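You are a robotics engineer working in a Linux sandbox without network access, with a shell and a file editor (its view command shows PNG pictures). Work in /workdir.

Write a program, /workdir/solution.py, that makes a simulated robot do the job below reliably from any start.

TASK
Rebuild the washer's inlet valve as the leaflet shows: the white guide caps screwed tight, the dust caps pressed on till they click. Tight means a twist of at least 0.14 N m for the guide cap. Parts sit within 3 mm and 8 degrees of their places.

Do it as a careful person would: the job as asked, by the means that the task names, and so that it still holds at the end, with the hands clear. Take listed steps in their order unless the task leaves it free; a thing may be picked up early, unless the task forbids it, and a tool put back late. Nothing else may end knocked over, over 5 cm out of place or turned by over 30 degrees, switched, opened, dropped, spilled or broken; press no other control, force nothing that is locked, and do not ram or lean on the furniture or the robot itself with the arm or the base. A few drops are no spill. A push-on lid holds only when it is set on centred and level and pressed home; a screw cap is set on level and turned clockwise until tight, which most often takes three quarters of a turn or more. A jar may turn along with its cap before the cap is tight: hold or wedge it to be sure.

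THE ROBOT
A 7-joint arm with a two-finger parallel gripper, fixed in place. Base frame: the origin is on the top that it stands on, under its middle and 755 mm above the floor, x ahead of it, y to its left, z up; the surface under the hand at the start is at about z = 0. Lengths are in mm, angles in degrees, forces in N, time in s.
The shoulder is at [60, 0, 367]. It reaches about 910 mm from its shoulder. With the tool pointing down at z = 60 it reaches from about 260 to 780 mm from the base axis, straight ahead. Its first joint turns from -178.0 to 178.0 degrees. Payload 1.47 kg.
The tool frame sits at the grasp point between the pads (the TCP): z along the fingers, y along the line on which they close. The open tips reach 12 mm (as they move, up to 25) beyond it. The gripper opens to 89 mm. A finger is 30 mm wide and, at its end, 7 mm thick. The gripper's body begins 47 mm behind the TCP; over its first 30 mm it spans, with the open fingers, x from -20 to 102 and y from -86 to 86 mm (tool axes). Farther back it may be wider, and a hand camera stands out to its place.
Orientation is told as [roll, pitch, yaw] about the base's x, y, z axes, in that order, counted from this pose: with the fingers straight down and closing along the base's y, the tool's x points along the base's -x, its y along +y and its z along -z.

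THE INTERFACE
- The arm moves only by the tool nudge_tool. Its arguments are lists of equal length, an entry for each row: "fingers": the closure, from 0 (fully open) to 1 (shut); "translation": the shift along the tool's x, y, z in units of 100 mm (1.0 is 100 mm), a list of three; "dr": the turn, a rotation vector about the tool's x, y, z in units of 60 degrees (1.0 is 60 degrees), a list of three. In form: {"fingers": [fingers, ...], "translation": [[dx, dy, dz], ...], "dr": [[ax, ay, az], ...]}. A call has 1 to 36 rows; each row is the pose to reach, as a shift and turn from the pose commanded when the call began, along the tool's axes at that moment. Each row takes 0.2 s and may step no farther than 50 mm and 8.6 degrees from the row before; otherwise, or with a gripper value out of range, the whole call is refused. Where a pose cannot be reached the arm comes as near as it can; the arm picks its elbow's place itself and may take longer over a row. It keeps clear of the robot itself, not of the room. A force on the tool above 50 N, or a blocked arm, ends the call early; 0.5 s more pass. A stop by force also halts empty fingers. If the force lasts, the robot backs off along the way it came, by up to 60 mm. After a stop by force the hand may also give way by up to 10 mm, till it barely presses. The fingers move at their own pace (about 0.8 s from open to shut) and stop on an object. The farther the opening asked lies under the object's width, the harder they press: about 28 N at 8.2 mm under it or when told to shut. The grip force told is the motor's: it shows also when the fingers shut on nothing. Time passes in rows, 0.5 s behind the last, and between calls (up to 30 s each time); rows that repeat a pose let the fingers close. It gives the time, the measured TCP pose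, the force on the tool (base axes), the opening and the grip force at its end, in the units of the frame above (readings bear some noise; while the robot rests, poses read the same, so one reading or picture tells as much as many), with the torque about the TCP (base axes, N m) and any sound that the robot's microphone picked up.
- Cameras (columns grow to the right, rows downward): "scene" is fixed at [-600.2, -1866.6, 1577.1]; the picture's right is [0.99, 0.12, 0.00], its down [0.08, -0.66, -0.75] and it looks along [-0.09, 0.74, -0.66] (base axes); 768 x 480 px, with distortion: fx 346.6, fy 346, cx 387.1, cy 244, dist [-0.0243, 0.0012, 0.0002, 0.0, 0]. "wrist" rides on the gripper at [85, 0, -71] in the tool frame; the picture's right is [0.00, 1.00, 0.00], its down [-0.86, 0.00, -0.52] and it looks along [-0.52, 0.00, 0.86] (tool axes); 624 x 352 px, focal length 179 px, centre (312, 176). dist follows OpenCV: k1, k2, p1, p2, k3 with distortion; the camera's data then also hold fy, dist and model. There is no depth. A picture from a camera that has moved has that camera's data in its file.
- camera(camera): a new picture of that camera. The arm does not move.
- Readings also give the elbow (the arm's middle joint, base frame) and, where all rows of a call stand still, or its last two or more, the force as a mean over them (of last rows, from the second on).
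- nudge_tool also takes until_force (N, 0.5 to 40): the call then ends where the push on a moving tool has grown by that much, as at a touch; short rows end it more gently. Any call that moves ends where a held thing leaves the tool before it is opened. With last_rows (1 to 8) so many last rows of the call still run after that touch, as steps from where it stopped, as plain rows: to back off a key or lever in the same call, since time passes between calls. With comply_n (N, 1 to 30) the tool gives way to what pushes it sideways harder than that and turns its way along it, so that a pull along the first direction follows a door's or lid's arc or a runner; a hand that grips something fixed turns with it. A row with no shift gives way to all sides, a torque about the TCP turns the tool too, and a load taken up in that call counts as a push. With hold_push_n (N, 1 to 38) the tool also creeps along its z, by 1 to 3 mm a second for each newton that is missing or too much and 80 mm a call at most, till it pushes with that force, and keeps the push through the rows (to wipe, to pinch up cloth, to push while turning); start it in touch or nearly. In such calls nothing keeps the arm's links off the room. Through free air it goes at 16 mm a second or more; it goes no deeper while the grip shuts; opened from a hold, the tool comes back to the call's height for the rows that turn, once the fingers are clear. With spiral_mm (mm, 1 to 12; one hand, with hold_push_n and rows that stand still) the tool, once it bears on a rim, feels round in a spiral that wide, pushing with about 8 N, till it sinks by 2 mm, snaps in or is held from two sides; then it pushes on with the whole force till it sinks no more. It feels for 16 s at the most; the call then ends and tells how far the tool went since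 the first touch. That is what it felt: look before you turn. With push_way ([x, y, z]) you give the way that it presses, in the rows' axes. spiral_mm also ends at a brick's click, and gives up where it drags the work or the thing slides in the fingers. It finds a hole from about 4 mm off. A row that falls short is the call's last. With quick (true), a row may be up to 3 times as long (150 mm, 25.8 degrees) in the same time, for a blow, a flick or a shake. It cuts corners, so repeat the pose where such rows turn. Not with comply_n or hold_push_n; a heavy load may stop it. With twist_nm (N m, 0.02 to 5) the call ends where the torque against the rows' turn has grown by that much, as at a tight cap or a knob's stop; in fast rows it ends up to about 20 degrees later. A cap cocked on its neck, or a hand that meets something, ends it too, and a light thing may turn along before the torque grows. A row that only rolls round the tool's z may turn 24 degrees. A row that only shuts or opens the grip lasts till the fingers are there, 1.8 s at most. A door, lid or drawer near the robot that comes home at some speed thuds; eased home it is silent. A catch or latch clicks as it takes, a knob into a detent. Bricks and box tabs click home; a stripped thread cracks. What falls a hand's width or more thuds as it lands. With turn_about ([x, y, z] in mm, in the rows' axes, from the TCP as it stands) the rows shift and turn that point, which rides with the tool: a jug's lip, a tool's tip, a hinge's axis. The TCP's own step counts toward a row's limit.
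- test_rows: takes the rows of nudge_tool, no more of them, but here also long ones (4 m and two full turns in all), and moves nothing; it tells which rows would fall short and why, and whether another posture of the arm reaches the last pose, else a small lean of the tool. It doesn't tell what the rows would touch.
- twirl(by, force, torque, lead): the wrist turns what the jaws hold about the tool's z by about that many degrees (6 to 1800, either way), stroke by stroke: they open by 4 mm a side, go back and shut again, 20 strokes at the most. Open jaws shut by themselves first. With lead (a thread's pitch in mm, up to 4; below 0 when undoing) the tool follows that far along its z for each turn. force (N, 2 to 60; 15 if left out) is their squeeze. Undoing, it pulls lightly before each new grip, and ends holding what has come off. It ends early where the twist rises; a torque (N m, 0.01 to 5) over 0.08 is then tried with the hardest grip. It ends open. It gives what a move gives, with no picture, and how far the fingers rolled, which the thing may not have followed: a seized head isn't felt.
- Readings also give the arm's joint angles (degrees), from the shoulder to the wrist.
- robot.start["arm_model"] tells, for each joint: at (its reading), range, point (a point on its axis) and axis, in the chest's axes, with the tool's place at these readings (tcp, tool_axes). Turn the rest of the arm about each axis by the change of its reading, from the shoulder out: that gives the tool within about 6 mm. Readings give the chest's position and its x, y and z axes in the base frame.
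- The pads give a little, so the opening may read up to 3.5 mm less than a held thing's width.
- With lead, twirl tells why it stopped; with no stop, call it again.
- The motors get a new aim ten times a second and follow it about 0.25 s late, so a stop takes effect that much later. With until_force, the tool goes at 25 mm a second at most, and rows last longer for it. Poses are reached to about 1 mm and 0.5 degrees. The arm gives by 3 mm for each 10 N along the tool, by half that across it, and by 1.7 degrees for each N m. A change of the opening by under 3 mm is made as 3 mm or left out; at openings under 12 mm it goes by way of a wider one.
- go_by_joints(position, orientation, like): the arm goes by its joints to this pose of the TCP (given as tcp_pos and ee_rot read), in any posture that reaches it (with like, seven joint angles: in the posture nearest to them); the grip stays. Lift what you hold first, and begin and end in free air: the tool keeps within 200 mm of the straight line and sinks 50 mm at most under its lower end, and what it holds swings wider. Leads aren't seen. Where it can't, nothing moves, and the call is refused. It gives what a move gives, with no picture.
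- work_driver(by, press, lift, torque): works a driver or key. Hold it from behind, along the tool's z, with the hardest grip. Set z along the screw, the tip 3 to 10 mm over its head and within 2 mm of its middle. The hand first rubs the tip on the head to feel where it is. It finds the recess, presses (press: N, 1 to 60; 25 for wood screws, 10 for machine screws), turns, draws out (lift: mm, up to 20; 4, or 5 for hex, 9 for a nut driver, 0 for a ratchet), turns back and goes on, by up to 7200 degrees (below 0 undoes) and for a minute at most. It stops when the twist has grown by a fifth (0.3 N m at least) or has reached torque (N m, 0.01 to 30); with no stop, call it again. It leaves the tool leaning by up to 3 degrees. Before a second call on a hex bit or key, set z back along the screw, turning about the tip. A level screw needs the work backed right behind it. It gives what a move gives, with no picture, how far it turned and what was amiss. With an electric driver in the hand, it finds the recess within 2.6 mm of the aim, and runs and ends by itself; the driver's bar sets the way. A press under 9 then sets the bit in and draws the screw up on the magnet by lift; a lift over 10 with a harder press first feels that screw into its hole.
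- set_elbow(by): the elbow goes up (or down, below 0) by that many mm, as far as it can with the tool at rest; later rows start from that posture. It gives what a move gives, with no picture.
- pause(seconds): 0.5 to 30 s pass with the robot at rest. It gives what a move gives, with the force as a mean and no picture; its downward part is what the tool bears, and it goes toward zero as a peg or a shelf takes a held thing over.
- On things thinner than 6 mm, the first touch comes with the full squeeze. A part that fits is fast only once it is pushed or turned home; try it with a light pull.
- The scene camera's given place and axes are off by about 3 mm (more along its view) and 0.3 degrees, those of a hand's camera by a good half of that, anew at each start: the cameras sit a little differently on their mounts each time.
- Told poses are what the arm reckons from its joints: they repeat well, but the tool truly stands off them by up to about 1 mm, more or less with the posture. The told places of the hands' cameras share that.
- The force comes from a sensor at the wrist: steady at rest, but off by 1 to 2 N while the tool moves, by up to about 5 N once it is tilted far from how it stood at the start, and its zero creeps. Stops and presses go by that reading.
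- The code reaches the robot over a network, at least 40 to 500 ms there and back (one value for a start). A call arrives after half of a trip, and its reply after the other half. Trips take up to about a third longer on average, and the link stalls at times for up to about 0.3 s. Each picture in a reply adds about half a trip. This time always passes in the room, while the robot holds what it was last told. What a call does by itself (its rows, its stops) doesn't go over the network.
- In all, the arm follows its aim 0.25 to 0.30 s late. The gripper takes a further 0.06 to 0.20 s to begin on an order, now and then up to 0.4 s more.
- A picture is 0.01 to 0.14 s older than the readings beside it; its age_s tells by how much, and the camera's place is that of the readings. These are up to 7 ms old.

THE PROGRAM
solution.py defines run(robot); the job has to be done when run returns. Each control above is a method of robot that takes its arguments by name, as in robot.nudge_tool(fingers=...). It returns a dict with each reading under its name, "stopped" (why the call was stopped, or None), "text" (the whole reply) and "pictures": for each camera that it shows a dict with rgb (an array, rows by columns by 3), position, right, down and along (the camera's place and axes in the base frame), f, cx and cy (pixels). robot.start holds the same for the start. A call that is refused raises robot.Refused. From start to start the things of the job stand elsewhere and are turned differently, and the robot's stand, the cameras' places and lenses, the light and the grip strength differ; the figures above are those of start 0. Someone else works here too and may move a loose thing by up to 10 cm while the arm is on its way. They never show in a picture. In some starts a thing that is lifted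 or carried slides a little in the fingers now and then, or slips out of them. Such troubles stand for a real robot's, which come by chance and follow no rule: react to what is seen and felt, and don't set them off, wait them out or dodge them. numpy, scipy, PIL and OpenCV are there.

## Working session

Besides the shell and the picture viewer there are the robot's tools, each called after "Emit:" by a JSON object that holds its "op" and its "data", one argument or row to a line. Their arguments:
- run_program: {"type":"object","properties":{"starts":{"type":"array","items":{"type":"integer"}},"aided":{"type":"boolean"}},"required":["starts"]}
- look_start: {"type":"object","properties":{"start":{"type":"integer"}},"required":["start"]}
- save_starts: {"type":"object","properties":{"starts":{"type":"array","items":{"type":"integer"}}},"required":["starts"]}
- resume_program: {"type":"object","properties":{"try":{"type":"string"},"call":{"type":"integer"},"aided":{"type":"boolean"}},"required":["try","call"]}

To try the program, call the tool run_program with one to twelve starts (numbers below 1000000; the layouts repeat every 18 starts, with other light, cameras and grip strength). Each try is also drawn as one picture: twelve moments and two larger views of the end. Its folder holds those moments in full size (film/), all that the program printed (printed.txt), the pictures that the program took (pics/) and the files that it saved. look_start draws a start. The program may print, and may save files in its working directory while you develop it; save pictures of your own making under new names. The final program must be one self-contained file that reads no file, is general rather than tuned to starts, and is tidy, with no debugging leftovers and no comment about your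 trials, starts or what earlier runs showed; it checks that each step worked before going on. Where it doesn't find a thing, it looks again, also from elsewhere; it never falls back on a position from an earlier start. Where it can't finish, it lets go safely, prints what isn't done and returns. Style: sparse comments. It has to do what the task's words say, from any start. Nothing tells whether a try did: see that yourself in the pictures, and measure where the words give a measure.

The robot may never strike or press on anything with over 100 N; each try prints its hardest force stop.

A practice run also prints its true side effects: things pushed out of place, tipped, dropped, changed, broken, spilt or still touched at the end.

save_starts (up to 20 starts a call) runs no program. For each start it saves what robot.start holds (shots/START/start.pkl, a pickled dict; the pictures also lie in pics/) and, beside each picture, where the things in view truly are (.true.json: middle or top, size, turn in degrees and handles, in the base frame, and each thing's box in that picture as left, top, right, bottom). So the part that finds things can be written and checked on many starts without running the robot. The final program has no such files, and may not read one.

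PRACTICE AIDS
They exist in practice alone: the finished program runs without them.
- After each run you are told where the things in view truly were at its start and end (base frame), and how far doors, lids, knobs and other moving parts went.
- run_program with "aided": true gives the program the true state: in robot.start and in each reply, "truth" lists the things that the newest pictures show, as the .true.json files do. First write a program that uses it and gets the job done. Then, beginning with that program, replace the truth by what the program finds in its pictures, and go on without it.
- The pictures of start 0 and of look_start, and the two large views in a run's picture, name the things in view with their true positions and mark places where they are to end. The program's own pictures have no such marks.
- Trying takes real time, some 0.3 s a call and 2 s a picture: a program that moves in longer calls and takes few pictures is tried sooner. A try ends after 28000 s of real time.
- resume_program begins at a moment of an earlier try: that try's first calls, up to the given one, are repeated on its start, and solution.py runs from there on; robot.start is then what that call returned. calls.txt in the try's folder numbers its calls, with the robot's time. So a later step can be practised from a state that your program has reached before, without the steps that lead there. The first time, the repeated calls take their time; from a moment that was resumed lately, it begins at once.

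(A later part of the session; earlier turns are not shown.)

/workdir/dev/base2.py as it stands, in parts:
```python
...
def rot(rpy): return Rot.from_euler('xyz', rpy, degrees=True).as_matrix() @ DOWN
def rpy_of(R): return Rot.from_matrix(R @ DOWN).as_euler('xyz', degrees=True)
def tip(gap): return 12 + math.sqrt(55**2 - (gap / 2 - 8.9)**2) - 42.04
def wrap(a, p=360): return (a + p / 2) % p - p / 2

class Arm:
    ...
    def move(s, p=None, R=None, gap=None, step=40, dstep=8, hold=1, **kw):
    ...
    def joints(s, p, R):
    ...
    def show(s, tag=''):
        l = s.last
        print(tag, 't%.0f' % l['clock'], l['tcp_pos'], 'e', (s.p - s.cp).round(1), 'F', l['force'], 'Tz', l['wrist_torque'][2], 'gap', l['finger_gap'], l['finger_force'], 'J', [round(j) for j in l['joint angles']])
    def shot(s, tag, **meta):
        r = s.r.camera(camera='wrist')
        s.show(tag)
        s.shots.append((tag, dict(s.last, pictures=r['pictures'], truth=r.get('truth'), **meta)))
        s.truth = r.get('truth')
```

View /workdir/v/a.png

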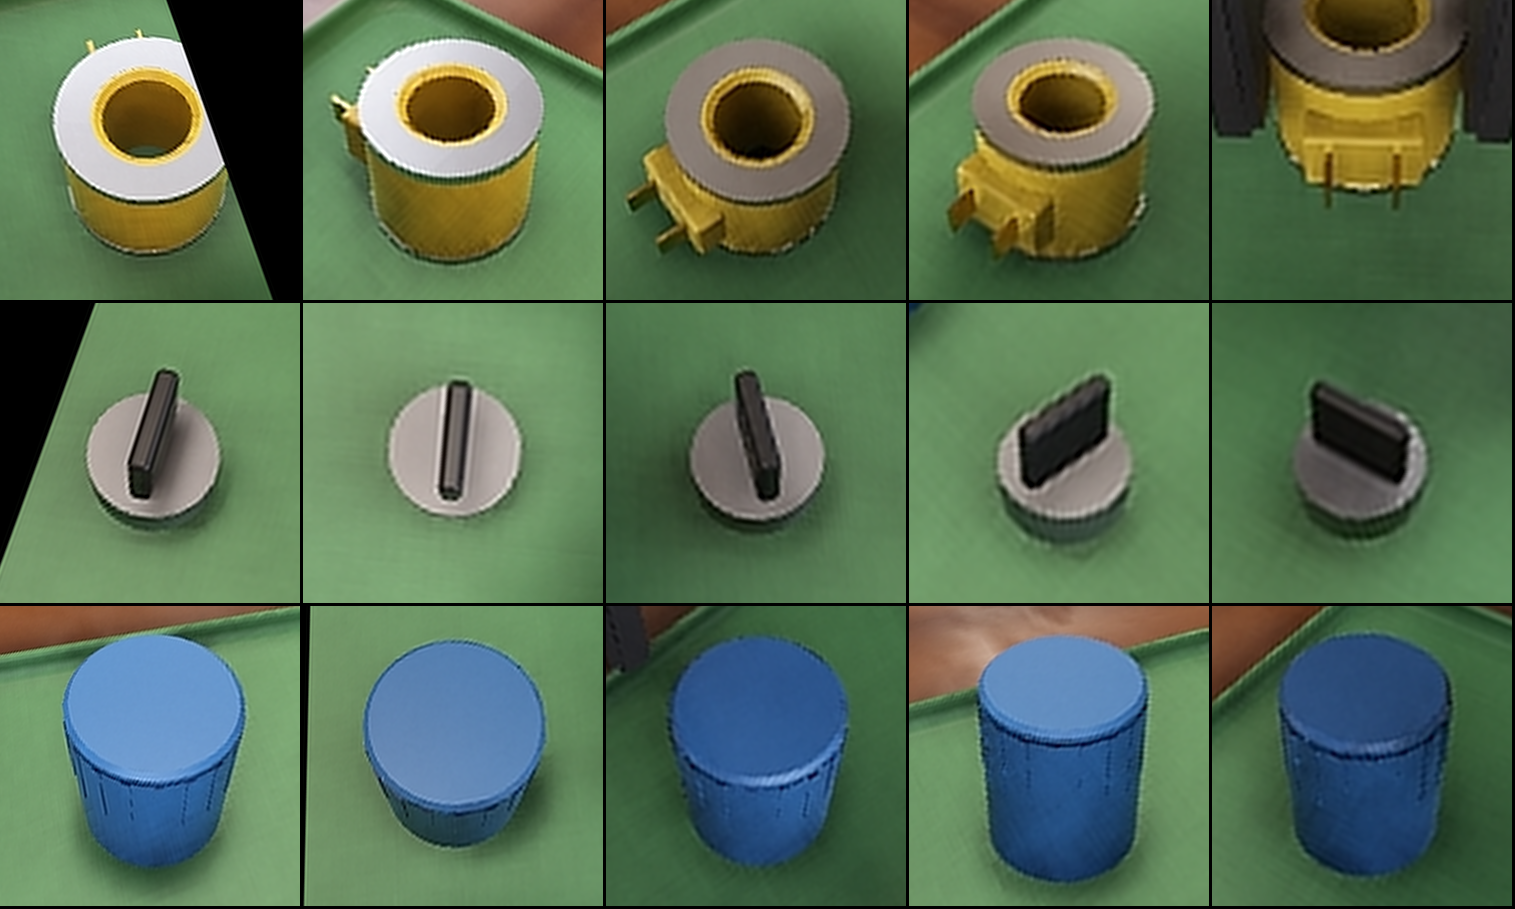

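```bash
cd /workdir/dev; cat > e6.py <<'E'

def run(robot):
    a = Arm(robot)
    try: job(a, robot)
    finally: pickle.dump(a.shots, open('shots.pkl', 'wb'))

def job(a, robot):
    known = {}
    cur = {}
    R180 = rot([0, 0, 180])
    def look(tag):
        a.shot(tag, **cur)
        new = {}
        for t in a.truth: new.setdefault(t['name'], []).append(t)
        for k, v in new.items():
            if len(v) >= len(known.get(k, [])): known[k] = v
    def near(name, p):
        c = [t for t in a.truth if t['name'] == name] or known[name]
        return min(c, key=lambda t: np.linalg.norm(np.array(t['centre'])[:len(p)] - p))
    def body():
        t = known['inlet valve body'][0]
        return np.array(t['centre'][:2]), t['yaw']
    def post(u, v):
        c, yaw = body(); y = math.radians(yaw)
        return c + [u * math.cos(y) - v * math.sin(y), u * math.sin(y) + v * math.cos(y)]
    def tcp(xy, z, R, gap): return np.r_[xy, z] - R[:, 2] * tip(gap)
    def rise(z): 
        if a.cp[2] < z: a.move(np.r_[a.cp[:2], z], hold=0)
    def straighten():
        j = a.last['joint angles']
        if abs(j[2]) > 50:
            rise(140); a.move([300, a.cp[1], 240], R180); a.joints(a.cp, R180); a.show('straight')
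    def over():
        rise(140); a.move([300, -250, 250], R180, gap=88.8); look('over')
    def axis(t):
        xy = np.array(t['centre'][:2], float); y = math.radians(t['yaw'] + 90)
        return xy - 1.6 * np.array([math.cos(y), math.sin(y)]) * ('coil' in t['name'])
    def roll(by, drop=0, **kw):
        for k in range(math.ceil(abs(by) / 170), 0, -1):
            d = by / k; by -= d
            if not a.move(a.cp - [0, 0, drop * d / 360], a.cR @ Rot.from_euler('z', d, degrees=True).as_matrix(), hold=0, **kw): return False
        return True
    p = a.p
    a.move([min(p[0], 380), min(p[1], -200), 330])
    a.joints([300, -250, 250], R180); look('over')
    c, _ = body()
    a.move([c[0] + 20, c[1], 120], R180); look('calib')
    a.move([c[0], c[1], 120])
    for by in (-80, 160, 80):
        roll(by, dstep=24); look('calib')
    roll(-160, dstep=24); rise(150)
    a.move([290, c[1] - 290, 150], R180); look('survey')
    a.move([290, c[1] + 290, 150], R180); look('survey')
    seats = [(-64, -20), (0, -20), (64, -20)]; inlets = [(-36, 45), (36, 45)]
    plan = [('valve diaphragm', s, 14, 9.5, 16, 6.5, 46, 40) for s in seats]
    plan += [('steel plunger', s, 9, 0, 30, 14, 56, 47) for s in seats]
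    plan += [('guide cap', s, 38, 29, 28, 16, 77, 40.3) for s in seats]
    plan += [(n + ' solenoid coil', s, 31, 22, 28, 18, 94, 62) for n, s in zip(('red', 'yellow', 'blue'), seats)]
    plan += [('inlet screen', s, 3, 0, 22, 8, 56, 46) for s in inlets]
    plan += [(n + ' dust cap', s, 32, 23, 39, 20, 68, 35) for n, s in zip(('red', 'blue'), inlets)]
    first = {k: [t['centre'] for t in v] for k, v in known.items()}
    for idx, (name, s, w, shut, h, depth, mouth, bottom) in enumerate(plan):
      xy = np.array(first[name].pop(0)[:2])
      for attempt in range(4):
        print('=====', name, s)
        cur.update(part=name, slot=s, idx=idx)
        straighten()
        r = np.linalg.norm(xy - [60, 0])
        tilt = float(np.clip((250 - r) * 0.14, 0, 16))
        if 'plunger' in name or 'diaph' in name: tilt = max(tilt, 6)
        yaw = 90 if name == 'inlet screen' else 180
        R = rot([0, -tilt, yaw])
        zg = 5 + h - depth
        rad = xy - [60, 0]; out = xy + rad / r * max(0, 230 - r)
        rise(135)
        a.move(tcp(out, 110, R, w), R, gap=w + 22, hold=0)
        a.move(tcp(xy, max(zg + 35, 75 if name == 'guide cap' else 0), R, w)); look('pre')
        t = near(name, xy); print('   truth', t['centre'], t['yaw'], t['tilt'])
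        if t['tilt'] > 10: print('   LYING'); break
        if np.linalg.norm(axis(t) - xy) > 8:
            print('   MOVED', xy); over(); print([(t['centre'], t['yaw'], t['tilt']) for t in a.truth if t['name'] == name])
            c = [t for t in a.truth if t['name'] == name and t['foot_top_z'][0] < 12 and all(np.linalg.norm(np.array(t['centre']) - q) > 4 for q in first[name])]
            if not c: break
            xy = axis(c[0]); continue
        xy = axis(t); z0 = t['foot_top_z'][0]; zg = z0 + h - depth
        if 'coil' in name or 'screen' in name: R = rot([0, -tilt, yaw + wrap(t['yaw'] + 90, 180)])
        y0 = rpy_of(R)[2] - t['yaw']
        a.move(tcp(xy, zg + 12, R, w), R, gap=w + 14, step=15, hold=0); a.move(tcp(xy, zg, R, w), step=6)
        a.move(gap=shut, hold=2); a.lost = False; look('shut')
        a.move(tcp(xy, zg + 22, R, w), step=10, hold=0)
        off = zg - z0
        safe = 70 if idx < 6 else 104
        a.lost or a.move(tcp(out, off + safe + 5, R, w), step=25, hold=0)
        tg = post(*s)
        R = rot([0, -tilt, body()[1] + y0 if 'coil' in name or 'screen' in name else 180])
        a.lost or a.move(tcp(tg, off + max(safe + 5, mouth + 25), R, w), R, step=30)
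        a.lost or a.move(tcp(tg, off + mouth + 25, R, w))
        look('hover')
        t = near(name, a.p); 
        print('   truth', t['centre'], t['yaw'], t['tilt'], 'in hand', (np.r_[axis(t), t['foot_top_z'][0]] - (a.p + R[:, 2] * tip(w) - [0, 0, off])).round(1), 'body', body())
        if a.lost or a.last['finger_force'] < 1 or a.last['finger_gap'] < 1:
            print('LOST'); over(); print([(t['centre'], t['yaw'], t['tilt']) for t in a.truth if t['name'] == name])
            c = [t for t in a.truth if t['name'] == name and t['foot_top_z'][0] < 12 and all(np.linalg.norm(np.array(t['centre']) - q) > 4 for q in first[name])]
            if not c: break
            xy = axis(c[0]); continue
        if np.linalg.norm(post(*s) - tg) > 5:
            print('   BODY MOVED'); a.move(tcp(tg, off + 112, R, w)); a.move(tcp(post(*s), off + 112, R, w))
        tg = post(*s)
        a.move(tcp(tg, off + mouth + 8, R, w), step=10, hold=0)
        for k in range(3):
            a.move(tcp(tg, off + bottom - 3, R, w), step=1.2, until_force=3.5, hold=0); a.show('down')
            b = a.p[2] + R[2, 2] * tip(w) - off
            print('   bottom at', round(b, 1), 'of', bottom)
            if b < bottom + 1.5: break
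        if name == 'guide cap':
            total = 0
            for k in range(7):
                j0 = a.last['joint angles'][6]; y0 = a.last['ee_rot'][2]
                by = 135 - j0
                ok = roll(by, 2, dstep=20 if total + by < 950 else 10, twist_nm=0.1)
                total += (y0 - a.last['ee_rot'][2]) % 360
                a.show('  turn %.0f' % total)
                if not ok: break
                a.move(gap=w + 9, hold=1)
                roll(-135 - a.last['joint angles'][6], dstep=24)
                a.move(gap=shut, hold=1)
            T = []
            for k in range(15):
                roll(3); total += 3; T.append(a.last['wrist_torque'][2])
                if T[-1] > 0.3: break
            print('   tighten', total, T)
            a.move(gap=w + 10, hold=1); a.move(np.r_[a.cp[:2], 135], step=20, hold=0)
            az = math.degrees(math.atan2(tg[1], tg[0] - 60)); j = a.last['joint angles'][6]
            by = wrap(a.last['ee_rot'][2] - 180); by = az - j + wrap(j + by - az)
            roll(by, dstep=24)
        if 'dust' in name:
            a.move(gap=w + 10, hold=1); a.move(np.r_[a.cp[:2], 108], step=15, hold=0)
            a.move(gap=0, hold=1); a.move(tcp(tg, 70, R, 0), step=1.2, until_force=3.5, hold=0)
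            for k in range(8):
                a.move(a.cp - [0, 0, 2], step=1); print('     ', round(a.p[2] - tip(0), 1), a.last['force'])
                if a.last['force'][2] > 42 or 'snap' in a.last['text']: break
            a.move(np.r_[a.cp[:2], 110], step=15, hold=0)
        a.move(gap=w + 10, hold=1)
        a.move(np.r_[a.cp[:2], max(a.cp[2] + 30, 135 if idx > 5 else 0)], step=15, hold=0); a.move(gap=50, hold=1); look('after')
        t = near(name, tg); print('   truth', t['centre'], t['yaw'], t['tilt'], t['foot_top_z'], 'aim', tg.round(1), 'body', body())
        break
    over()
E
cat base2.py e6.py > ../solution.py
```

```text
(no output)
```

Emit:
{"op": "run_program", "data": {
  "starts": [3,4,7,11],
  "aided": true
}}

```text
start 3: the program ran to its end; ended at 709 s after 464 calls; force stops 0; side effects: none; picture: runs/008_start3/film.png
truly, at the start (base frame, mm): inlet valve body middle [281.0, -284.0, 28.0], turned -91.0 degrees; valve diaphragm middle [230.0, 60.0, 13.0], turned -90.0 degrees; steel plunger middle [290.0, 60.0, 20.0], turned -90.0 degrees; red solenoid coil middle [347.0, -595.0, 19.0], turned -90.0 degrees; valve diaphragm middle [230.0, -5.0, 13.0], turned -90.0 degrees; steel plunger middle [290.0, -5.0, 20.0], turned -90.0 degrees; yellow solenoid coil middle [347.0, -660.0, 19.0], turned -90.0 degrees; valve diaphragm middle [230.0, -70.0, 13.0], turned -90.0 degrees; blue solenoid coil middle [347.0, -530.0, 19.0], turned -90.0 degrees; inlet screen middle [285.0, -560.0, 16.0], turned -90.0 degrees; inlet screen middle [285.0, -630.0, 16.0], turned -90.0 degrees; guide cap middle [350.0, 65.0, 35.0], turned -90.0 degrees; guide cap middle [350.0, -5.0, 35.0], turned -90.0 degrees; guide cap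 middle [350.0, -75.0, 35.0], turned -90.0 degrees; red dust cap middle [228.0, -630.0, 25.0], turned -90.0 degrees; blue dust cap middle [228.0, -560.0, 25.0], turned -90.0 degrees
truly, at the end (base frame, mm): inlet valve body middle [281.0, -284.0, 28.0], turned -91.0 degrees; red solenoid coil middle [263.0, -219.0, 76.0], turned -84.0 degrees; yellow solenoid coil middle [262.0, -283.0, 76.0], turned -82.0 degrees; blue solenoid coil middle [261.0, -347.0, 76.0], turned -91.0 degrees; guide cap middle [262.0, -219.0, 64.0], turned -111.0 degrees; guide cap middle [261.0, -283.0, 64.0], turned 61.0 degrees; guide cap middle [260.0, -347.0, 64.0], turned -90.0 degrees; red dust cap middle [326.0, -249.0, 54.0], turned -96.0 degrees; blue dust cap middle [325.0, -320.0, 54.0], turned -93.0 degrees; inlet valve leaflet middle [540.0, -300.0, 133.0], turned -90.0 degrees; green parts tray middle [290.0, -5.0, 8.0], turned -90.0 degrees; green parts tray middle [290.0, -595.0, 6.0], turned -90.0 degrees
     74.4 [-0.4, 0.7, 5.2]
      74.0 [-0.7, 2.2, 10.2]
      73.8 [-2.5, 3.3, 15.5]
      73.6 [-3.5, 2.6, 17.7]
   >> ['heard: snap']
      73.0 [-4.6, 4.4, 21.2]
after t662 [325.2, -248.3, 139.5] e [-1.4  0.5 -0.5] F [0.4, -0.2, 0.0] Tz 0.0 gap 50.4 0.0 J [-28, 2, -15, 151, 2, 26, -44]
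   truth [326.0, -249.0, 54.0] -96.0 0 [34.0, 73.0] aim [ 326.6 -248.8] body (array([ 281., -284.]), -91.0)
===== blue dust cap (36, 45)
pre t667 [229.3, -559.9, 83.6] e [1.3 0.1 0.1] F [0.4, 0.0, 0.1] Tz 0.0 gap 54.4 0.0 J [-59, 43, -16, 99, 18, 40, -85]
   truth [228.0, -560.0, 25.0] -90.0 0
shut t672 [229.9, -560.2, 49.2] e [ 1.9 -0.2  0.7] F [0.1, 0.8, 2.8] Tz 0.01 gap 31.6 27.6 J [-60, 48, -15, 98, 19, 37, -85]
hover t680 [324.9, -320.9, 136.4] e [-0.5 -0.1 -0.1] F [0.3, -0.2, 0.0] Tz 0.01 gap 31.6 27.9 J [-34, 11, -16, 140, 6, 29, -55]
   truth [323.0, -320.0, 112.0] -90.0 0 in hand [-1.9  0.9 -0.9] body (array([ 281., -284.]), -91.0)
   >> ["stopped in row 20: the force on the tool changed by as much as was asked; the commanded pose now lies on the row's line, as far along as the tool got"]
down t686 [326.1, -321.1, 99.1] e [ 0.7 -0.3  0. ] F [1.2, 0.2, -0.2] Tz 0.0 gap 31.6 27.8 J [-36, 18, -14, 140, 11, 23, -59]
   bottom at 55.6 of 35
   >> ["stopped in row 12: the force on the tool changed by as much as was asked; the commanded pose now lies on the row's line, as far along as the tool got"]
down t689 [325.7, -320.9, 89.1] e [ 0.3 -0.1  0. ] F [1.5, 0.1, 0.6] Tz 0.01 gap 31.6 26.7 J [-36, 19, -12, 140, 12, 21, -60]
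   bottom at 45.6 of 35
   >> ["stopped in row 3: the force on the tool changed by as much as was asked; the commanded pose now lies on the row's line, as far along as the tool got"]
down t691 [326.0, -320.8, 89.2] e [ 0.6 -0.   0. ] F [1.3, -0.3, 0.7] Tz 0.01 gap 31.6 26.9 J [-36, 20, -13, 140, 12, 22, -59]
   bottom at 45.7 of 35
   >> ["stopped in row 11: the force on the tool changed by as much as was asked; the commanded pose now lies on the row's line, as far along as the tool got"]
      74.2 [0.0, -0.1, 4.6]
      74.0 [-0.1, -0.1, 8.3]
   >> ['heard: snap']
      73.1 [-1.7, 2.1, 12.3]
after t707 [324.7, -321.0, 140.3] e [-0.7 -0.2  0.3] F [0.2, -0.1, 0.0] Tz 0.0 gap 50.0 0.0 J [-34, 10, -16, 140, 6, 30, -55]
   truth [325.0, -320.0, 54.0] -93.0 0 [34.0, 73.0] aim [ 325.4 -320.8] body (array([ 281., -284.]), -91.0)
over t709 [299.2, -249.8, 249.8] e [-0.8  0.2 -0.2] F [0.5, -0.3, -0.1] Tz 0.01 gap 88.8 0.0 J [-32, -18, -14, 149, -6, 49, -42]

start 4: the program ran to its end; ended at 822 s after 462 calls; force stops 0; side effects: none; picture: runs/008_start4/film.png
truly, at the start (base frame, mm): inlet valve body middle [246.0, -222.0, 28.0], turned -106.0 degrees; red solenoid coil middle [297.0, -545.0, 19.0], turned -90.0 degrees; yellow solenoid coil middle [297.0, -610.0, 19.0], turned -90.0 degrees; blue solenoid coil middle [297.0, -480.0, 19.0], turned -90.0 degrees; guide cap middle [300.0, 115.0, 35.0], turned -90.0 degrees; guide cap middle [300.0, 45.0, 35.0], turned -90.0 degrees; guide cap middle [300.0, -25.0, 35.0], turned -90.0 degrees; red dust cap middle [178.0, -580.0, 25.0], turned -90.0 degrees; blue dust cap middle [178.0, -510.0, 25.0], turned -90.0 degrees; inlet valve leaflet middle [490.0, -250.0, 133.0], turned -90.0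 degrees; juice jug middle [580.0, -620.0, 65.0], turned 0.0 degrees; green parts tray middle [240.0, -545.0, 6.0], turned -90.0 degrees
truly, at the end (base frame, mm): inlet valve body middle [246.0, -220.0, 28.0], turned -106.0 degrees; red solenoid coil middle [246.0, -154.0, 76.0], turned -106.0 degrees; yellow solenoid coil middle [229.0, -215.0, 76.0], turned -105.0 degrees; blue solenoid coil middle [210.0, -277.0, 76.0], turned -106.0 degrees; guide cap middle [245.0, -153.0, 64.0], turned -91.0 degrees; guide cap middle [227.0, -215.0, 64.0], turned -90.0 degrees; guide cap middle [209.0, -276.0, 64.0], turned -90.0 degrees; red dust cap middle [299.0, -198.0, 54.0], turned -87.0 degrees; blue dust cap middle [279.0, -267.0, 54.0], turned -94.0 degrees; inlet valve leaflet middle [490.0, -250.0, 133.0], turned -90.0 degrees; green parts tray middle [240.0, -545.0, 6.0], turned -90.0 degrees; green parts tray middle [240.0, 45.0, 8.0], turned -90.0 degrees
0 [-0.1, 1.9, 10.3]
      73.9 [-1.9, 3.0, 16.1]
      73.5 [-2.8, 3.5, 19.0]
      73.0 [-4.2, 4.1, 23.6]
   >> ['heard: snap']
      72.4 [-7.4, 5.2, 28.6]
after t771 [299.2, -198.2, 139.6] e [ 0.  -0.4 -0.4] F [1.2, 0.5, 0.2] Tz 0.0 gap 50.4 0.0 J [-43, -6, 4, 161, 1, 25, -40]
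   truth [299.0, -198.0, 54.0] -87.0 0 [34.0, 73.0] aim [ 299.2 -197.8] body (array([ 246., -220.]), -106.0)
===== blue dust cap (36, 45)
pre t776 [177.7, -510.0, 83.2] e [-0.3  0.  -0.3] F [1.3, 0.5, 0.1] Tz 0.0 gap 54.5 0.1 J [-67, 34, -10, 115, 10, 32, -84]
   truth [178.0, -510.0, 25.0] -90.0 0
shut t782 [177.6, -510.1, 48.5] e [-0.4 -0.1  0. ] F [1.1, 0.5, 0.3] Tz 0.01 gap 31.6 27.3 J [-68, 39, -9, 114, 12, 28, -85]
hover t790 [279.3, -267.2, 136.3] e [-0.  -0.2 -0.2] F [1.1, 0.6, 0.2] Tz 0.01 gap 31.6 27.3 J [-46, 0, -5, 154, 0, 26, -51]
   truth [280.0, -267.0, 113.0] -90.0 0 in hand [0.7 0.2 0.2] body (array([ 246., -220.]), -106.0)
   >> ["stopped in row 19: the force on the tool changed by as much as was asked; the commanded pose now lies on the row's line, as far along as the tool got"]
down t797 [279.7, -268.1, 99.3] e [ 0.4 -1.1  0. ] F [0.9, 0.8, 0.5] Tz 0.0 gap 31.6 27.3 J [-46, 8, -5, 154, 2, 18, -52]
   bottom at 55.8 of 35
   >> ["stopped in row 2: the force on the tool changed by as much as was asked; the commanded pose now lies on the row's line, as far along as the tool got"]
down t798 [279.4, -267.1, 98.7] e [ 0.1 -0.1  0. ] F [0.9, 0.7, 0.4] Tz 0.0 gap 31.6 27.6 J [-46, 8, -5, 154, 2, 18, -52]
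   bottom at 55.2 of 35
   >> ["stopped in row 3: the force on the tool changed by as much as was asked; the commanded pose now lies on the row's line, as far along as the tool got"]
down t799 [279.3, -267.2, 98.6] e [-0.  -0.2  0. ] F [0.9, 0.7, 0.7] Tz 0.0 gap 31.6 26.9 J [-46, 8, -5, 154, 2, 18, -52]
   bottom at 55.1 of 35
   >> ["stopped in row 11: the force on the tool changed by as much as was asked; the commanded pose now lies on the row's line, as far along as the tool got"]
      73.9 [0.4, 1.3, 5.6]
      73.7 [-0.8, 2.0, 10.6]
      73.4 [-0.1, 2.0, 12.3]
   >> ['heard: snap']
      72.5 [-3.3, 4.7, 18.9]
after t819 [278.9, -267.2, 139.6] e [-0.4 -0.2 -0.4] F [1.0, 0.5, 0.1] Tz 0.01 gap 50.4 0.1 J [-45, 0, -6, 154, 0, 26, -51]
   truth [279.0, -267.0, 54.0] -94.0 0 [34.0, 73.0] aim [ 279.3 -267. ] body (array([ 246., -220.]), -106.0)
over t822 [299.9, -250.4, 249.7] e [-0.1 -0.4 -0.3] F [1.0, 0.5, 0.2] Tz 0.0 gap 88.8 0.1 J [-42, -18, -4, 148, -2, 49, -45]

start 7: the program ran to its end; ended at 699 s after 461 calls; force stops 0; side effects: none; picture: runs/008_start7/film.png
truly, at the start (base frame, mm): inlet valve body middle [248.0, -297.0, 28.0], turned -94.0 degrees; steel plunger middle [240.0, 60.0, 20.0], turned -90.0 degrees; red solenoid coil middle [297.0, -595.0, 19.0], turned -90.0 degrees; steel plunger middle [240.0, -5.0, 20.0], turned -90.0 degrees; yellow solenoid coil middle [297.0, -660.0, 19.0], turned -90.0 degrees; valve diaphragm middle [180.0, -70.0, 13.0], turned -90.0 degrees; steel plunger middle [240.0, -70.0, 20.0], turned -90.0 degrees; blue solenoid coil middle [297.0, -530.0, 19.0], turned -90.0 degrees; inlet screen middle [235.0, -560.0, 16.0], turned -90.0 degrees; inlet screen middle [235.0, -630.0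, 16.0], turned -90.0 degrees; guide cap middle [300.0, 65.0, 35.0], turned -90.0 degrees; guide cap middle [300.0, -5.0, 35.0], turned -90.0 degrees; guide cap middle [300.0, -75.0, 35.0], turned -90.0 degrees; red dust cap middle [178.0, -630.0, 25.0], turned -90.0 degrees; blue dust cap middle [178.0, -560.0, 25.0], turned -90.0 degrees; green parts tray middle [240.0, -595.0, 6.0], turned -90.0 degrees
truly, at the end (base frame, mm): inlet valve body middle [248.0, -297.0, 28.0], turned -94.0 degrees; red solenoid coil middle [234.0, -231.0, 76.0], turned -82.0 degrees; yellow solenoid coil middle [229.0, -295.0, 76.0], turned -75.0 degrees; blue solenoid coil middle [224.0, -359.0, 76.0], turned -94.0 degrees; guide cap middle [232.0, -231.0, 64.0], turned -90.0 degrees; guide cap middle [228.0, -295.0, 64.0], turned -90.0 degrees; guide cap middle [223.0, -359.0, 64.0], turned 49.0 degrees; red dust cap middle [295.0, -264.0, 54.0], turned -90.0 degrees; blue dust cap middle [290.0, -336.0, 54.0], turned -96.0 degrees; inlet valve leaflet middle [490.0, -300.0, 133.0], turned -90.0 degrees; green parts tray middle [240.0, -5.0, 8.0], turned -90.0 degrees; green parts tray middle [240.0, -595.0, 6.0], turned -90.0 degrees
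line, as far along as the tool got"]
      74.3 [-0.8, 0.5, 5.2]
      73.9 [-2.5, 0.5, 9.8]
   >> ['heard: snap']
      72.9 [-3.7, 2.3, 13.3]
after t654 [295.5, -264.2, 139.7] e [ 0.1  0.  -0.3] F [0.0, -0.3, 0.1] Tz 0.0 gap 50.3 0.1 J [-50, 1, 1, 153, 0, 26, -48]
   truth [295.0, -264.0, 54.0] -90.0 0 [34.0, 73.0] aim [ 295.4 -264.2] body (array([ 248., -297.]), -94.0)
===== blue dust cap (36, 45)
pre t660 [177.6, -560.7, 83.8] e [-0.4 -0.7  0.3] F [-0.2, -0.1, 0.2] Tz -0.01 gap 54.4 0.1 J [-72, 40, -7, 103, 8, 37, -83]
   truth [178.0, -560.0, 25.0] -90.0 0
shut t665 [177.7, -559.9, 47.7] e [-0.3  0.1 -0.8] F [-0.1, -0.4, 0.4] Tz 0.0 gap 31.6 24.4 J [-72, 45, -6, 102, 8, 34, -83]
hover t672 [290.6, -336.0, 136.2] e [ 0.2  0.1 -0.3] F [0.0, -0.3, 0.1] Tz 0.0 gap 31.6 24.6 J [-51, 10, -4, 142, 2, 28, -57]
   truth [291.0, -336.0, 113.0] -90.0 0 in hand [0.4 0.  0.3] body (array([ 248., -297.]), -94.0)
   >> ["stopped in row 20: the force on the tool changed by as much as was asked; the commanded pose now lies on the row's line, as far along as the tool got"]
down t678 [290.5, -336.3, 98.2] e [ 0.1 -0.2  0. ] F [-0.3, -0.3, 0.4] Tz 0.01 gap 31.6 24.5 J [-51, 16, -4, 142, 3, 22, -58]
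   bottom at 54.7 of 35
   >> ["stopped in row 3: the force on the tool changed by as much as was asked; the commanded pose now lies on the row's line, as far along as the tool got"]
down t679 [290.4, -336.4, 98.2] e [ 0.  -0.3  0. ] F [-0.3, -0.3, 0.6] Tz 0.01 gap 31.6 24.9 J [-51, 16, -4, 142, 3, 22, -58]
   bottom at 54.7 of 35
   >> ["stopped in row 3: the force on the tool changed by as much as was asked; the commanded pose now lies on the row's line, as far along as the tool got"]
down t680 [290.3, -336.3, 98.0] e [-0.1 -0.2  0. ] F [-0.4, -0.3, 0.4] Tz 0.0 gap 31.6 24.2 J [-51, 16, -4, 142, 3, 22, -58]
   bottom at 54.5 of 35
   >> ["stopped in row 10: the force on the tool changed by as much as was asked; the commanded pose now lies on the row's line, as far along as the tool got"]
      74.3 [-0.7, 0.3, 4.7]
      74.2 [-1.0, 0.9, 8.7]
      73.6 [-1.9, 2.2, 12.8]
   >> ['heard: snap']
      73.0 [-2.9, 2.7, 15.0]
after t697 [289.9, -335.7, 139.4] e [-0.5  0.4 -0.6] F [0.0, -0.4, 0.0] Tz 0.0 gap 50.3 0.1 J [-51, 9, -5, 142, 2, 29, -57]
   truth [290.0, -336.0, 54.0] -96.0 0 [34.0, 73.0] aim [ 290.4 -336.1] body (array([ 248., -297.]), -94.0)
over t699 [299.8, -250.0, 249.8] e [-0.2  0.  -0.2] F [-0.2, -0.4, 0.0] Tz -0.01 gap 88.4 0.0 J [-45, -18, -1, 149, 0, 49, -46]

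start 11: the program ran to its end; ended at 748 s after 447 calls; force stops 0; side effects: none; picture: runs/008_start11/film.png
truly, at the start (base frame, mm): inlet valve body middle [290.0, -282.0, 28.0], turned -92.0 degrees; red solenoid coil middle [347.0, -595.0, 19.0], turned -90.0 degrees; yellow solenoid coil middle [347.0, -660.0, 19.0], turned -90.0 degrees; blue solenoid coil middle [347.0, -530.0, 19.0], turned -90.0 degrees; guide cap middle [350.0, 65.0, 35.0], turned -90.0 degrees; guide cap middle [350.0, -5.0, 35.0], turned -90.0 degrees; guide cap middle [350.0, -75.0, 35.0], turned -90.0 degrees; red dust cap middle [228.0, -630.0, 25.0], turned -90.0 degrees; blue dust cap middle [228.0, -560.0, 25.0], turned -90.0 degrees; sparkling water jug middle [630.0, 70.0, 65.0], turned 0.0 degrees; inlet valve leaflet middle [540.0, -300.0, 133.0], turned -90.0 degrees; green parts tray middle [290.0, -5.0, 8.0], turned -90.0 degrees
truly, at the end (base frame, mm): inlet valve body middle [291.0, -281.0, 28.0], turned -92.0 degrees; red solenoid coil middle [275.0, -217.0, 76.0], turned -92.0 degrees; yellow solenoid coil middle [273.0, -280.0, 76.0], turned -92.0 degrees; blue solenoid coil middle [271.0, -345.0, 76.0], turned -92.0 degrees; guide cap middle [273.0, -217.0, 64.0], turned -90.0 degrees; guide cap middle [271.0, -281.0, 64.0], turned -90.0 degrees; guide cap middle [269.0, -345.0, 64.0], turned -90.0 degrees; red dust cap middle [337.0, -247.0, 54.0], turned -90.0 degrees; blue dust cap middle [335.0, -319.0, 54.0], turned -93.0 degrees; inlet valve leaflet middle [540.0, -300.0, 133.0], turned -90.0 degrees; green parts tray middle [290.0, -5.0, 8.0], turned -90.0 degrees; green parts tray middle [290.0, -595.0, 6.0], turned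 -90.0 degrees
[-2.2, 1.8, 14.4]
      73.4 [-3.4, 1.8, 16.7]
   >> ['heard: snap']
      72.7 [-5.3, 4.3, 21.3]
after t695 [336.8, -246.4, 140.4] e [-0.4  0.2  0.4] F [0.3, 1.0, 0.4] Tz -0.01 gap 50.4 0.1 J [-39, 3, -3, 150, 0, 27, -42]
   truth [337.0, -247.0, 54.0] -90.0 0 [34.0, 73.0] aim [ 337.2 -246.6] body (array([ 291., -281.]), -92.0)
===== blue dust cap (36, 45)
pre t699 [228.1, -560.3, 83.5] e [ 0.1 -0.3  0. ] F [0.3, 0.3, 0.6] Tz 0.0 gap 54.4 0.1 J [-65, 42, -9, 100, 10, 39, -80]
   truth [228.0, -560.0, 25.0] -90.0 0
shut t705 [227.6, -559.9, 48.8] e [-0.4  0.1  0.3] F [0.3, 0.4, 0.6] Tz 0.0 gap 31.7 22.0 J [-66, 47, -8, 98, 11, 35, -80]
hover t712 [334.3, -318.2, 136.1] e [-0.4  0.3 -0.4] F [0.1, 0.1, 0.1] Tz 0.0 gap 31.7 21.7 J [-42, 11, -7, 140, 3, 29, -51]
   truth [335.0, -318.0, 112.0] -90.0 0 in hand [0.7 0.2 0.4] body (array([ 291., -281.]), -92.0)
   >> ["stopped in row 20: the force on the tool changed by as much as was asked; the commanded pose now lies on the row's line, as far along as the tool got"]
down t719 [334.7, -318.6, 98.6] e [-0.  -0.1  0. ] F [0.3, 0.1, 0.2] Tz 0.0 gap 31.7 22.0 J [-43, 18, -6, 139, 5, 23, -53]
   bottom at 55.1 of 35
   >> ["stopped in row 11: the force on the tool changed by as much as was asked; the commanded pose now lies on the row's line, as far along as the tool got"]
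down t722 [334.8, -318.7, 88.2] e [ 0.1 -0.2  0. ] F [0.0, 0.4, 0.5] Tz 0.01 gap 31.7 21.7 J [-43, 20, -6, 139, 5, 21, -53]
   bottom at 44.7 of 35
   >> ["stopped in row 3: the force on the tool changed by as much as was asked; the commanded pose now lies on the row's line, as far along as the tool got"]
down t723 [334.8, -318.8, 88.1] e [ 0.1 -0.3  0. ] F [0.0, 0.8, 0.6] Tz 0.0 gap 31.7 22.2 J [-43, 20, -6, 139, 5, 21, -53]
   bottom at 44.6 of 35
   >> ["stopped in row 12: the force on the tool changed by as much as was asked; the commanded pose now lies on the row's line, as far along as the tool got"]
      74.2 [-0.8, 0.3, 5.0]
      74.0 [-2.0, 1.4, 9.5]
      74.0 [-3.3, 2.5, 14.2]
      73.9 [-3.8, 2.5, 16.2]
      73.5 [-4.9, 3.9, 20.5]
   >> ['heard: snap']
      73.0 [-5.9, 5.2, 23.7]
after t745 [334.0, -318.3, 139.6] e [-0.7  0.2 -0.4] F [0.6, 0.2, -0.4] Tz 0.0 gap 50.4 0.0 J [-42, 11, -7, 140, 3, 30, -51]
   truth [335.0, -319.0, 54.0] -93.0 0 [34.0, 73.0] aim [ 334.7 -318.5] body (array([ 291., -281.]), -92.0)
over t747 [299.7, -249.3, 249.4] e [-0.3  0.7 -0.6] F [0.4, 0.7, 0.1] Tz 0.0 gap 88.7 0.0 J [-40, -18, -6, 149, -2, 49, -44]
```

```bash
cd /workdir; ls runs; for d in runs/0{08,09,10,11}*; do echo "## $d"; grep -E -A2 "LOST|MOVED|LYING|left the|refused|Error" $d/printed.txt | cut -c1-250; grep -E "tighten|snap" $d/printed.txt;  grep "in hand" $d/printed.txt | sed 's/.*\] \([-0-9.]*\) \([0-9]*\) in hand \(\[[^]]*\]\).*/\2\3/' | tr '\n' ' '; echo; grep "bottom at" $d/printed.txt | sed 's/ *bottom at //' | tr '\n' ';'; echo; done
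```

```text
002_start1
003_start0
004_start0
005_start0
006_start0
007_start2
008_start11
008_start3
008_start4
008_start7
## runs/008_start11
   >> ['stopped in row 3: the held thing left the tool; the commanded pose is now the measured one']
shut t91 [234.4, -69.8, 39.1] e [ 0.4  0.2 -0. ] F [-0.2, 0.1, 0.6] Tz 0.01 gap 10.8 4.3 J [-22, 12, -8, 172, -38, 5, 9]
hover t99 [272.6, -345.3, 104.5] e [ 0.8 -0.  -0.6] F [-0.2, 0.3, 0.3] Tz 0.02 gap 10.8 4.0 J [-51, 17, -5, 137, -12, 32, -45]
   tighten 1080.5 [0.15, 0.19, 0.21, 0.21, 0.24, 0.25, 0.43]
   tighten 1087.9 [0.14, 0.14, 0.19, 0.21, 0.24, 0.23, 0.24, 0.5]
   tighten 1082.8 [0.17, 0.2, 0.23, 0.24, 0.24, 0.34]
   >> ['heard: snap']
   >> ['heard: snap']
1[-0.5  0.4  0.1] 0[-0.2  0.5 -0.1] 0[-0.6  0.3 -0.4] 0[-0.6  0.3 -1.4] 1[ 0.4 -0.1 -0.4] 0[ 0.2  0.1 -0.6] 0[ 0.4  0.6 -0.1] 0[ 0.2  0.4 -0.6] 0[ 0.8  0.6 -1.1] 0[ 0.4 -0.  -0. ] 0[ 0.3  0.4 -0. ] 0[-0.2  0.4  0.3] 0[-0.2 -0.1  0.1] 0[-0.7 -0.4  0.1] 0[-0.1  0.2 -0.7] 0[0.7 0.2 0.4] 
40.1 of 40;40.5 of 40;40.0 of 40;48.5 of 47;46.9 of 47;47.0 of 47;45.2 of 40.3;41.3 of 40.3;41.4 of 40.3;46.0 of 40.3;41.6 of 40.3;62.5 of 62;62.8 of 62;62.0 of 62;45.5 of 46;45.7 of 46;35.6 of 35;55.1 of 35;44.7 of 35;44.6 of 35;
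## runs/008_start3
   tighten 1106.7 [0.16, 0.19, 0.22, 0.24, 0.25, 0.29, 0.36]
   tighten 1304.8000000000002 [0.12, 0.15, 0.19, 0.22, 0.22, 0.24, 0.23, 0.26, 0.25, 0.26, 0.2, 0.09, 0.47]
   tighten 1081.9 [0.17, 0.18, 0.22, 0.23, 0.25, 0.51]
   >> ['heard: snap']
   >> ['heard: snap']
0[ 0.2 -0.2 -0.2] 0[ 0.2  0.9 -1. ] 0[ 0.4  0.7 -0.2] 1[0.2 0.  0.4] 1[-0.4  0.8  0.1] 0[-0.1  0.5 -0.4] 0[-0.3  0.4  0.1] 0[ 1.7  0.8 -1.5] 0[ 0.5  0.9 -0.1] 1[-1.6  1.  -1. ] 1[-1.9  0.9 -0.7] 0[-1.5  0.4 -1. ] 0[-0.6 -0.2 -0.7] 1[ 0.1 -0.3  0.1] 0[-2.2  0.7 -0.7] 0[-1.9  0.9 -0.9] 
40.2 of 40;43.3 of 40;39.4 of 40;40.1 of 40;47.0 of 47;46.8 of 47;46.8 of 47;40.8 of 40.3;47.0 of 40.3;47.0 of 40.3;47.0 of 40.3;40.6 of 40.3;93.2 of 62;92.9 of 62;92.7 of 62;93.2 of 62;93.0 of 62;92.8 of 62;63.0 of 62;46.4 of 46;45.6 of 46;56.9 of 35;56.9 of 35;56.9 of 35;55.6 of 35;45.6 of 35;45.7 of 35;
## runs/008_start4
   tighten 1083.1 [0.15, 0.18, 0.2, 0.21, 0.21, 0.15, 0.39]
   tighten 1089.1999999999998 [0.1, 0.09, 0.13, 0.17, 0.21, 0.22, 0.2, 0.24, 0.43]
   tighten 1068.3999999999999 [0.21, 0.24, 0.23, 0.25, 0.58]
   >> ['heard: snap']
   >> ['heard: snap']
0[-0.2  0.4 -0.1] 0[ 0.5  0.  -0.1] 0[-0.3  0.1  0.2] 0[-0.3  0.1  0.2] 1[-0.6 -0.3  0.6] 1[0.5 0.4 0. ] 0[-0.3  0.  -0.2] 0[ 0.8  0.  -0.8] 0[-0.7 -0.6  0.1] 0[ 0.7 -0.6 -0.3] 0[ 0.4 -0.1  0.9] 0[ 0.5  0.3 -0.5] 1[0.5 0.1 0.3] 0[-0.1  0.6  0.3] 0[ 0.8  0.  -0.3] 0[0.7 0.2 0.2] 
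40.0 of 40;40.3 of 40;42.3 of 40;40.3 of 40;46.6 of 47;46.5 of 47;46.0 of 47;40.3 of 40.3;41.1 of 40.3;40.3 of 40.3;85.9 of 62;71.1 of 62;62.3 of 62;90.9 of 62;80.0 of 62;79.4 of 62;81.0 of 62;74.6 of 62;63.1 of 62;45.5 of 46;45.5 of 46;55.7 of 35;55.6 of 35;55.5 of 35;55.8 of 35;55.2 of 35;55.1 of 35;
## runs/008_start7
   tighten 1082.6 [0.18, 0.21, 0.24, 0.24, 0.25, 0.34]
   tighten 1091.5 [0.21, 0.21, 0.21, 0.22, 0.27, 0.2, 0.15, 0.39]
   tighten 1300.1 [0.16, 0.18, 0.2, 0.25, 0.25, 0.45]
   >> ['heard: snap']
   >> ['heard: snap']
0[ 0.4  0.2 -0.3] 0[ 0.3 -0.2  0.1] 0[-0.5  0.6  0.1] 0[ 0.3 -0.5  0.6] 1[ 0.1  0.2 -0.6] 1[ 0.7  0.4 -0.2] 0[-0.2  0.2  0.6] 0[-0.2  0.5 -0.4] 0[ 2.1  0.2 -0.7] 0[-1.6  0.  -0.7] 0[-1.9 -0.1 -0.9] 0[-0.9  0.3  0.6] 1[-0.3 -0.5  0.2] 1[-0.2  0.1 -0.4] 0[ 0.9 -0.1  0.6] 0[0.4 0.  0.3] 
40.3 of 40;40.3 of 40;40.5 of 40;46.4 of 47;47.4 of 47;46.7 of 47;39.8 of 40.3;41.0 of 40.3;46.2 of 40.3;45.6 of 40.3;45.5 of 40.3;93.5 of 62;93.3 of 62;93.6 of 62;92.8 of 62;93.2 of 62;92.8 of 62;62.1 of 62;46.0 of 46;46.0 of 46;44.1 of 35;35.1 of 35;54.7 of 35;54.7 of 35;54.5 of 35;
## runs/009*


## runs/010*


## runs/011*

grep: runs/009*/printed.txt: No such file or directory
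grep: runs/009*/printed.txt: No such file or directory
grep: runs/009*/printed.txt: No such file or directory
grep: runs/009*/printed.txt: No such file or directory
grep: runs/010*/printed.txt: No such file or directory
grep: runs/010*/printed.txt: No such file or directory
grep: runs/010*/printed.txt: No such file or directory
grep: runs/010*/printed.txt: No such file or directory
grep: runs/011*/printed.txt: No such file or directory
grep: runs/011*/printed.txt: No such file or directory
grep: runs/011*/printed.txt: No such file or directory
grep: runs/011*/printed.txt: No such file or directory
```

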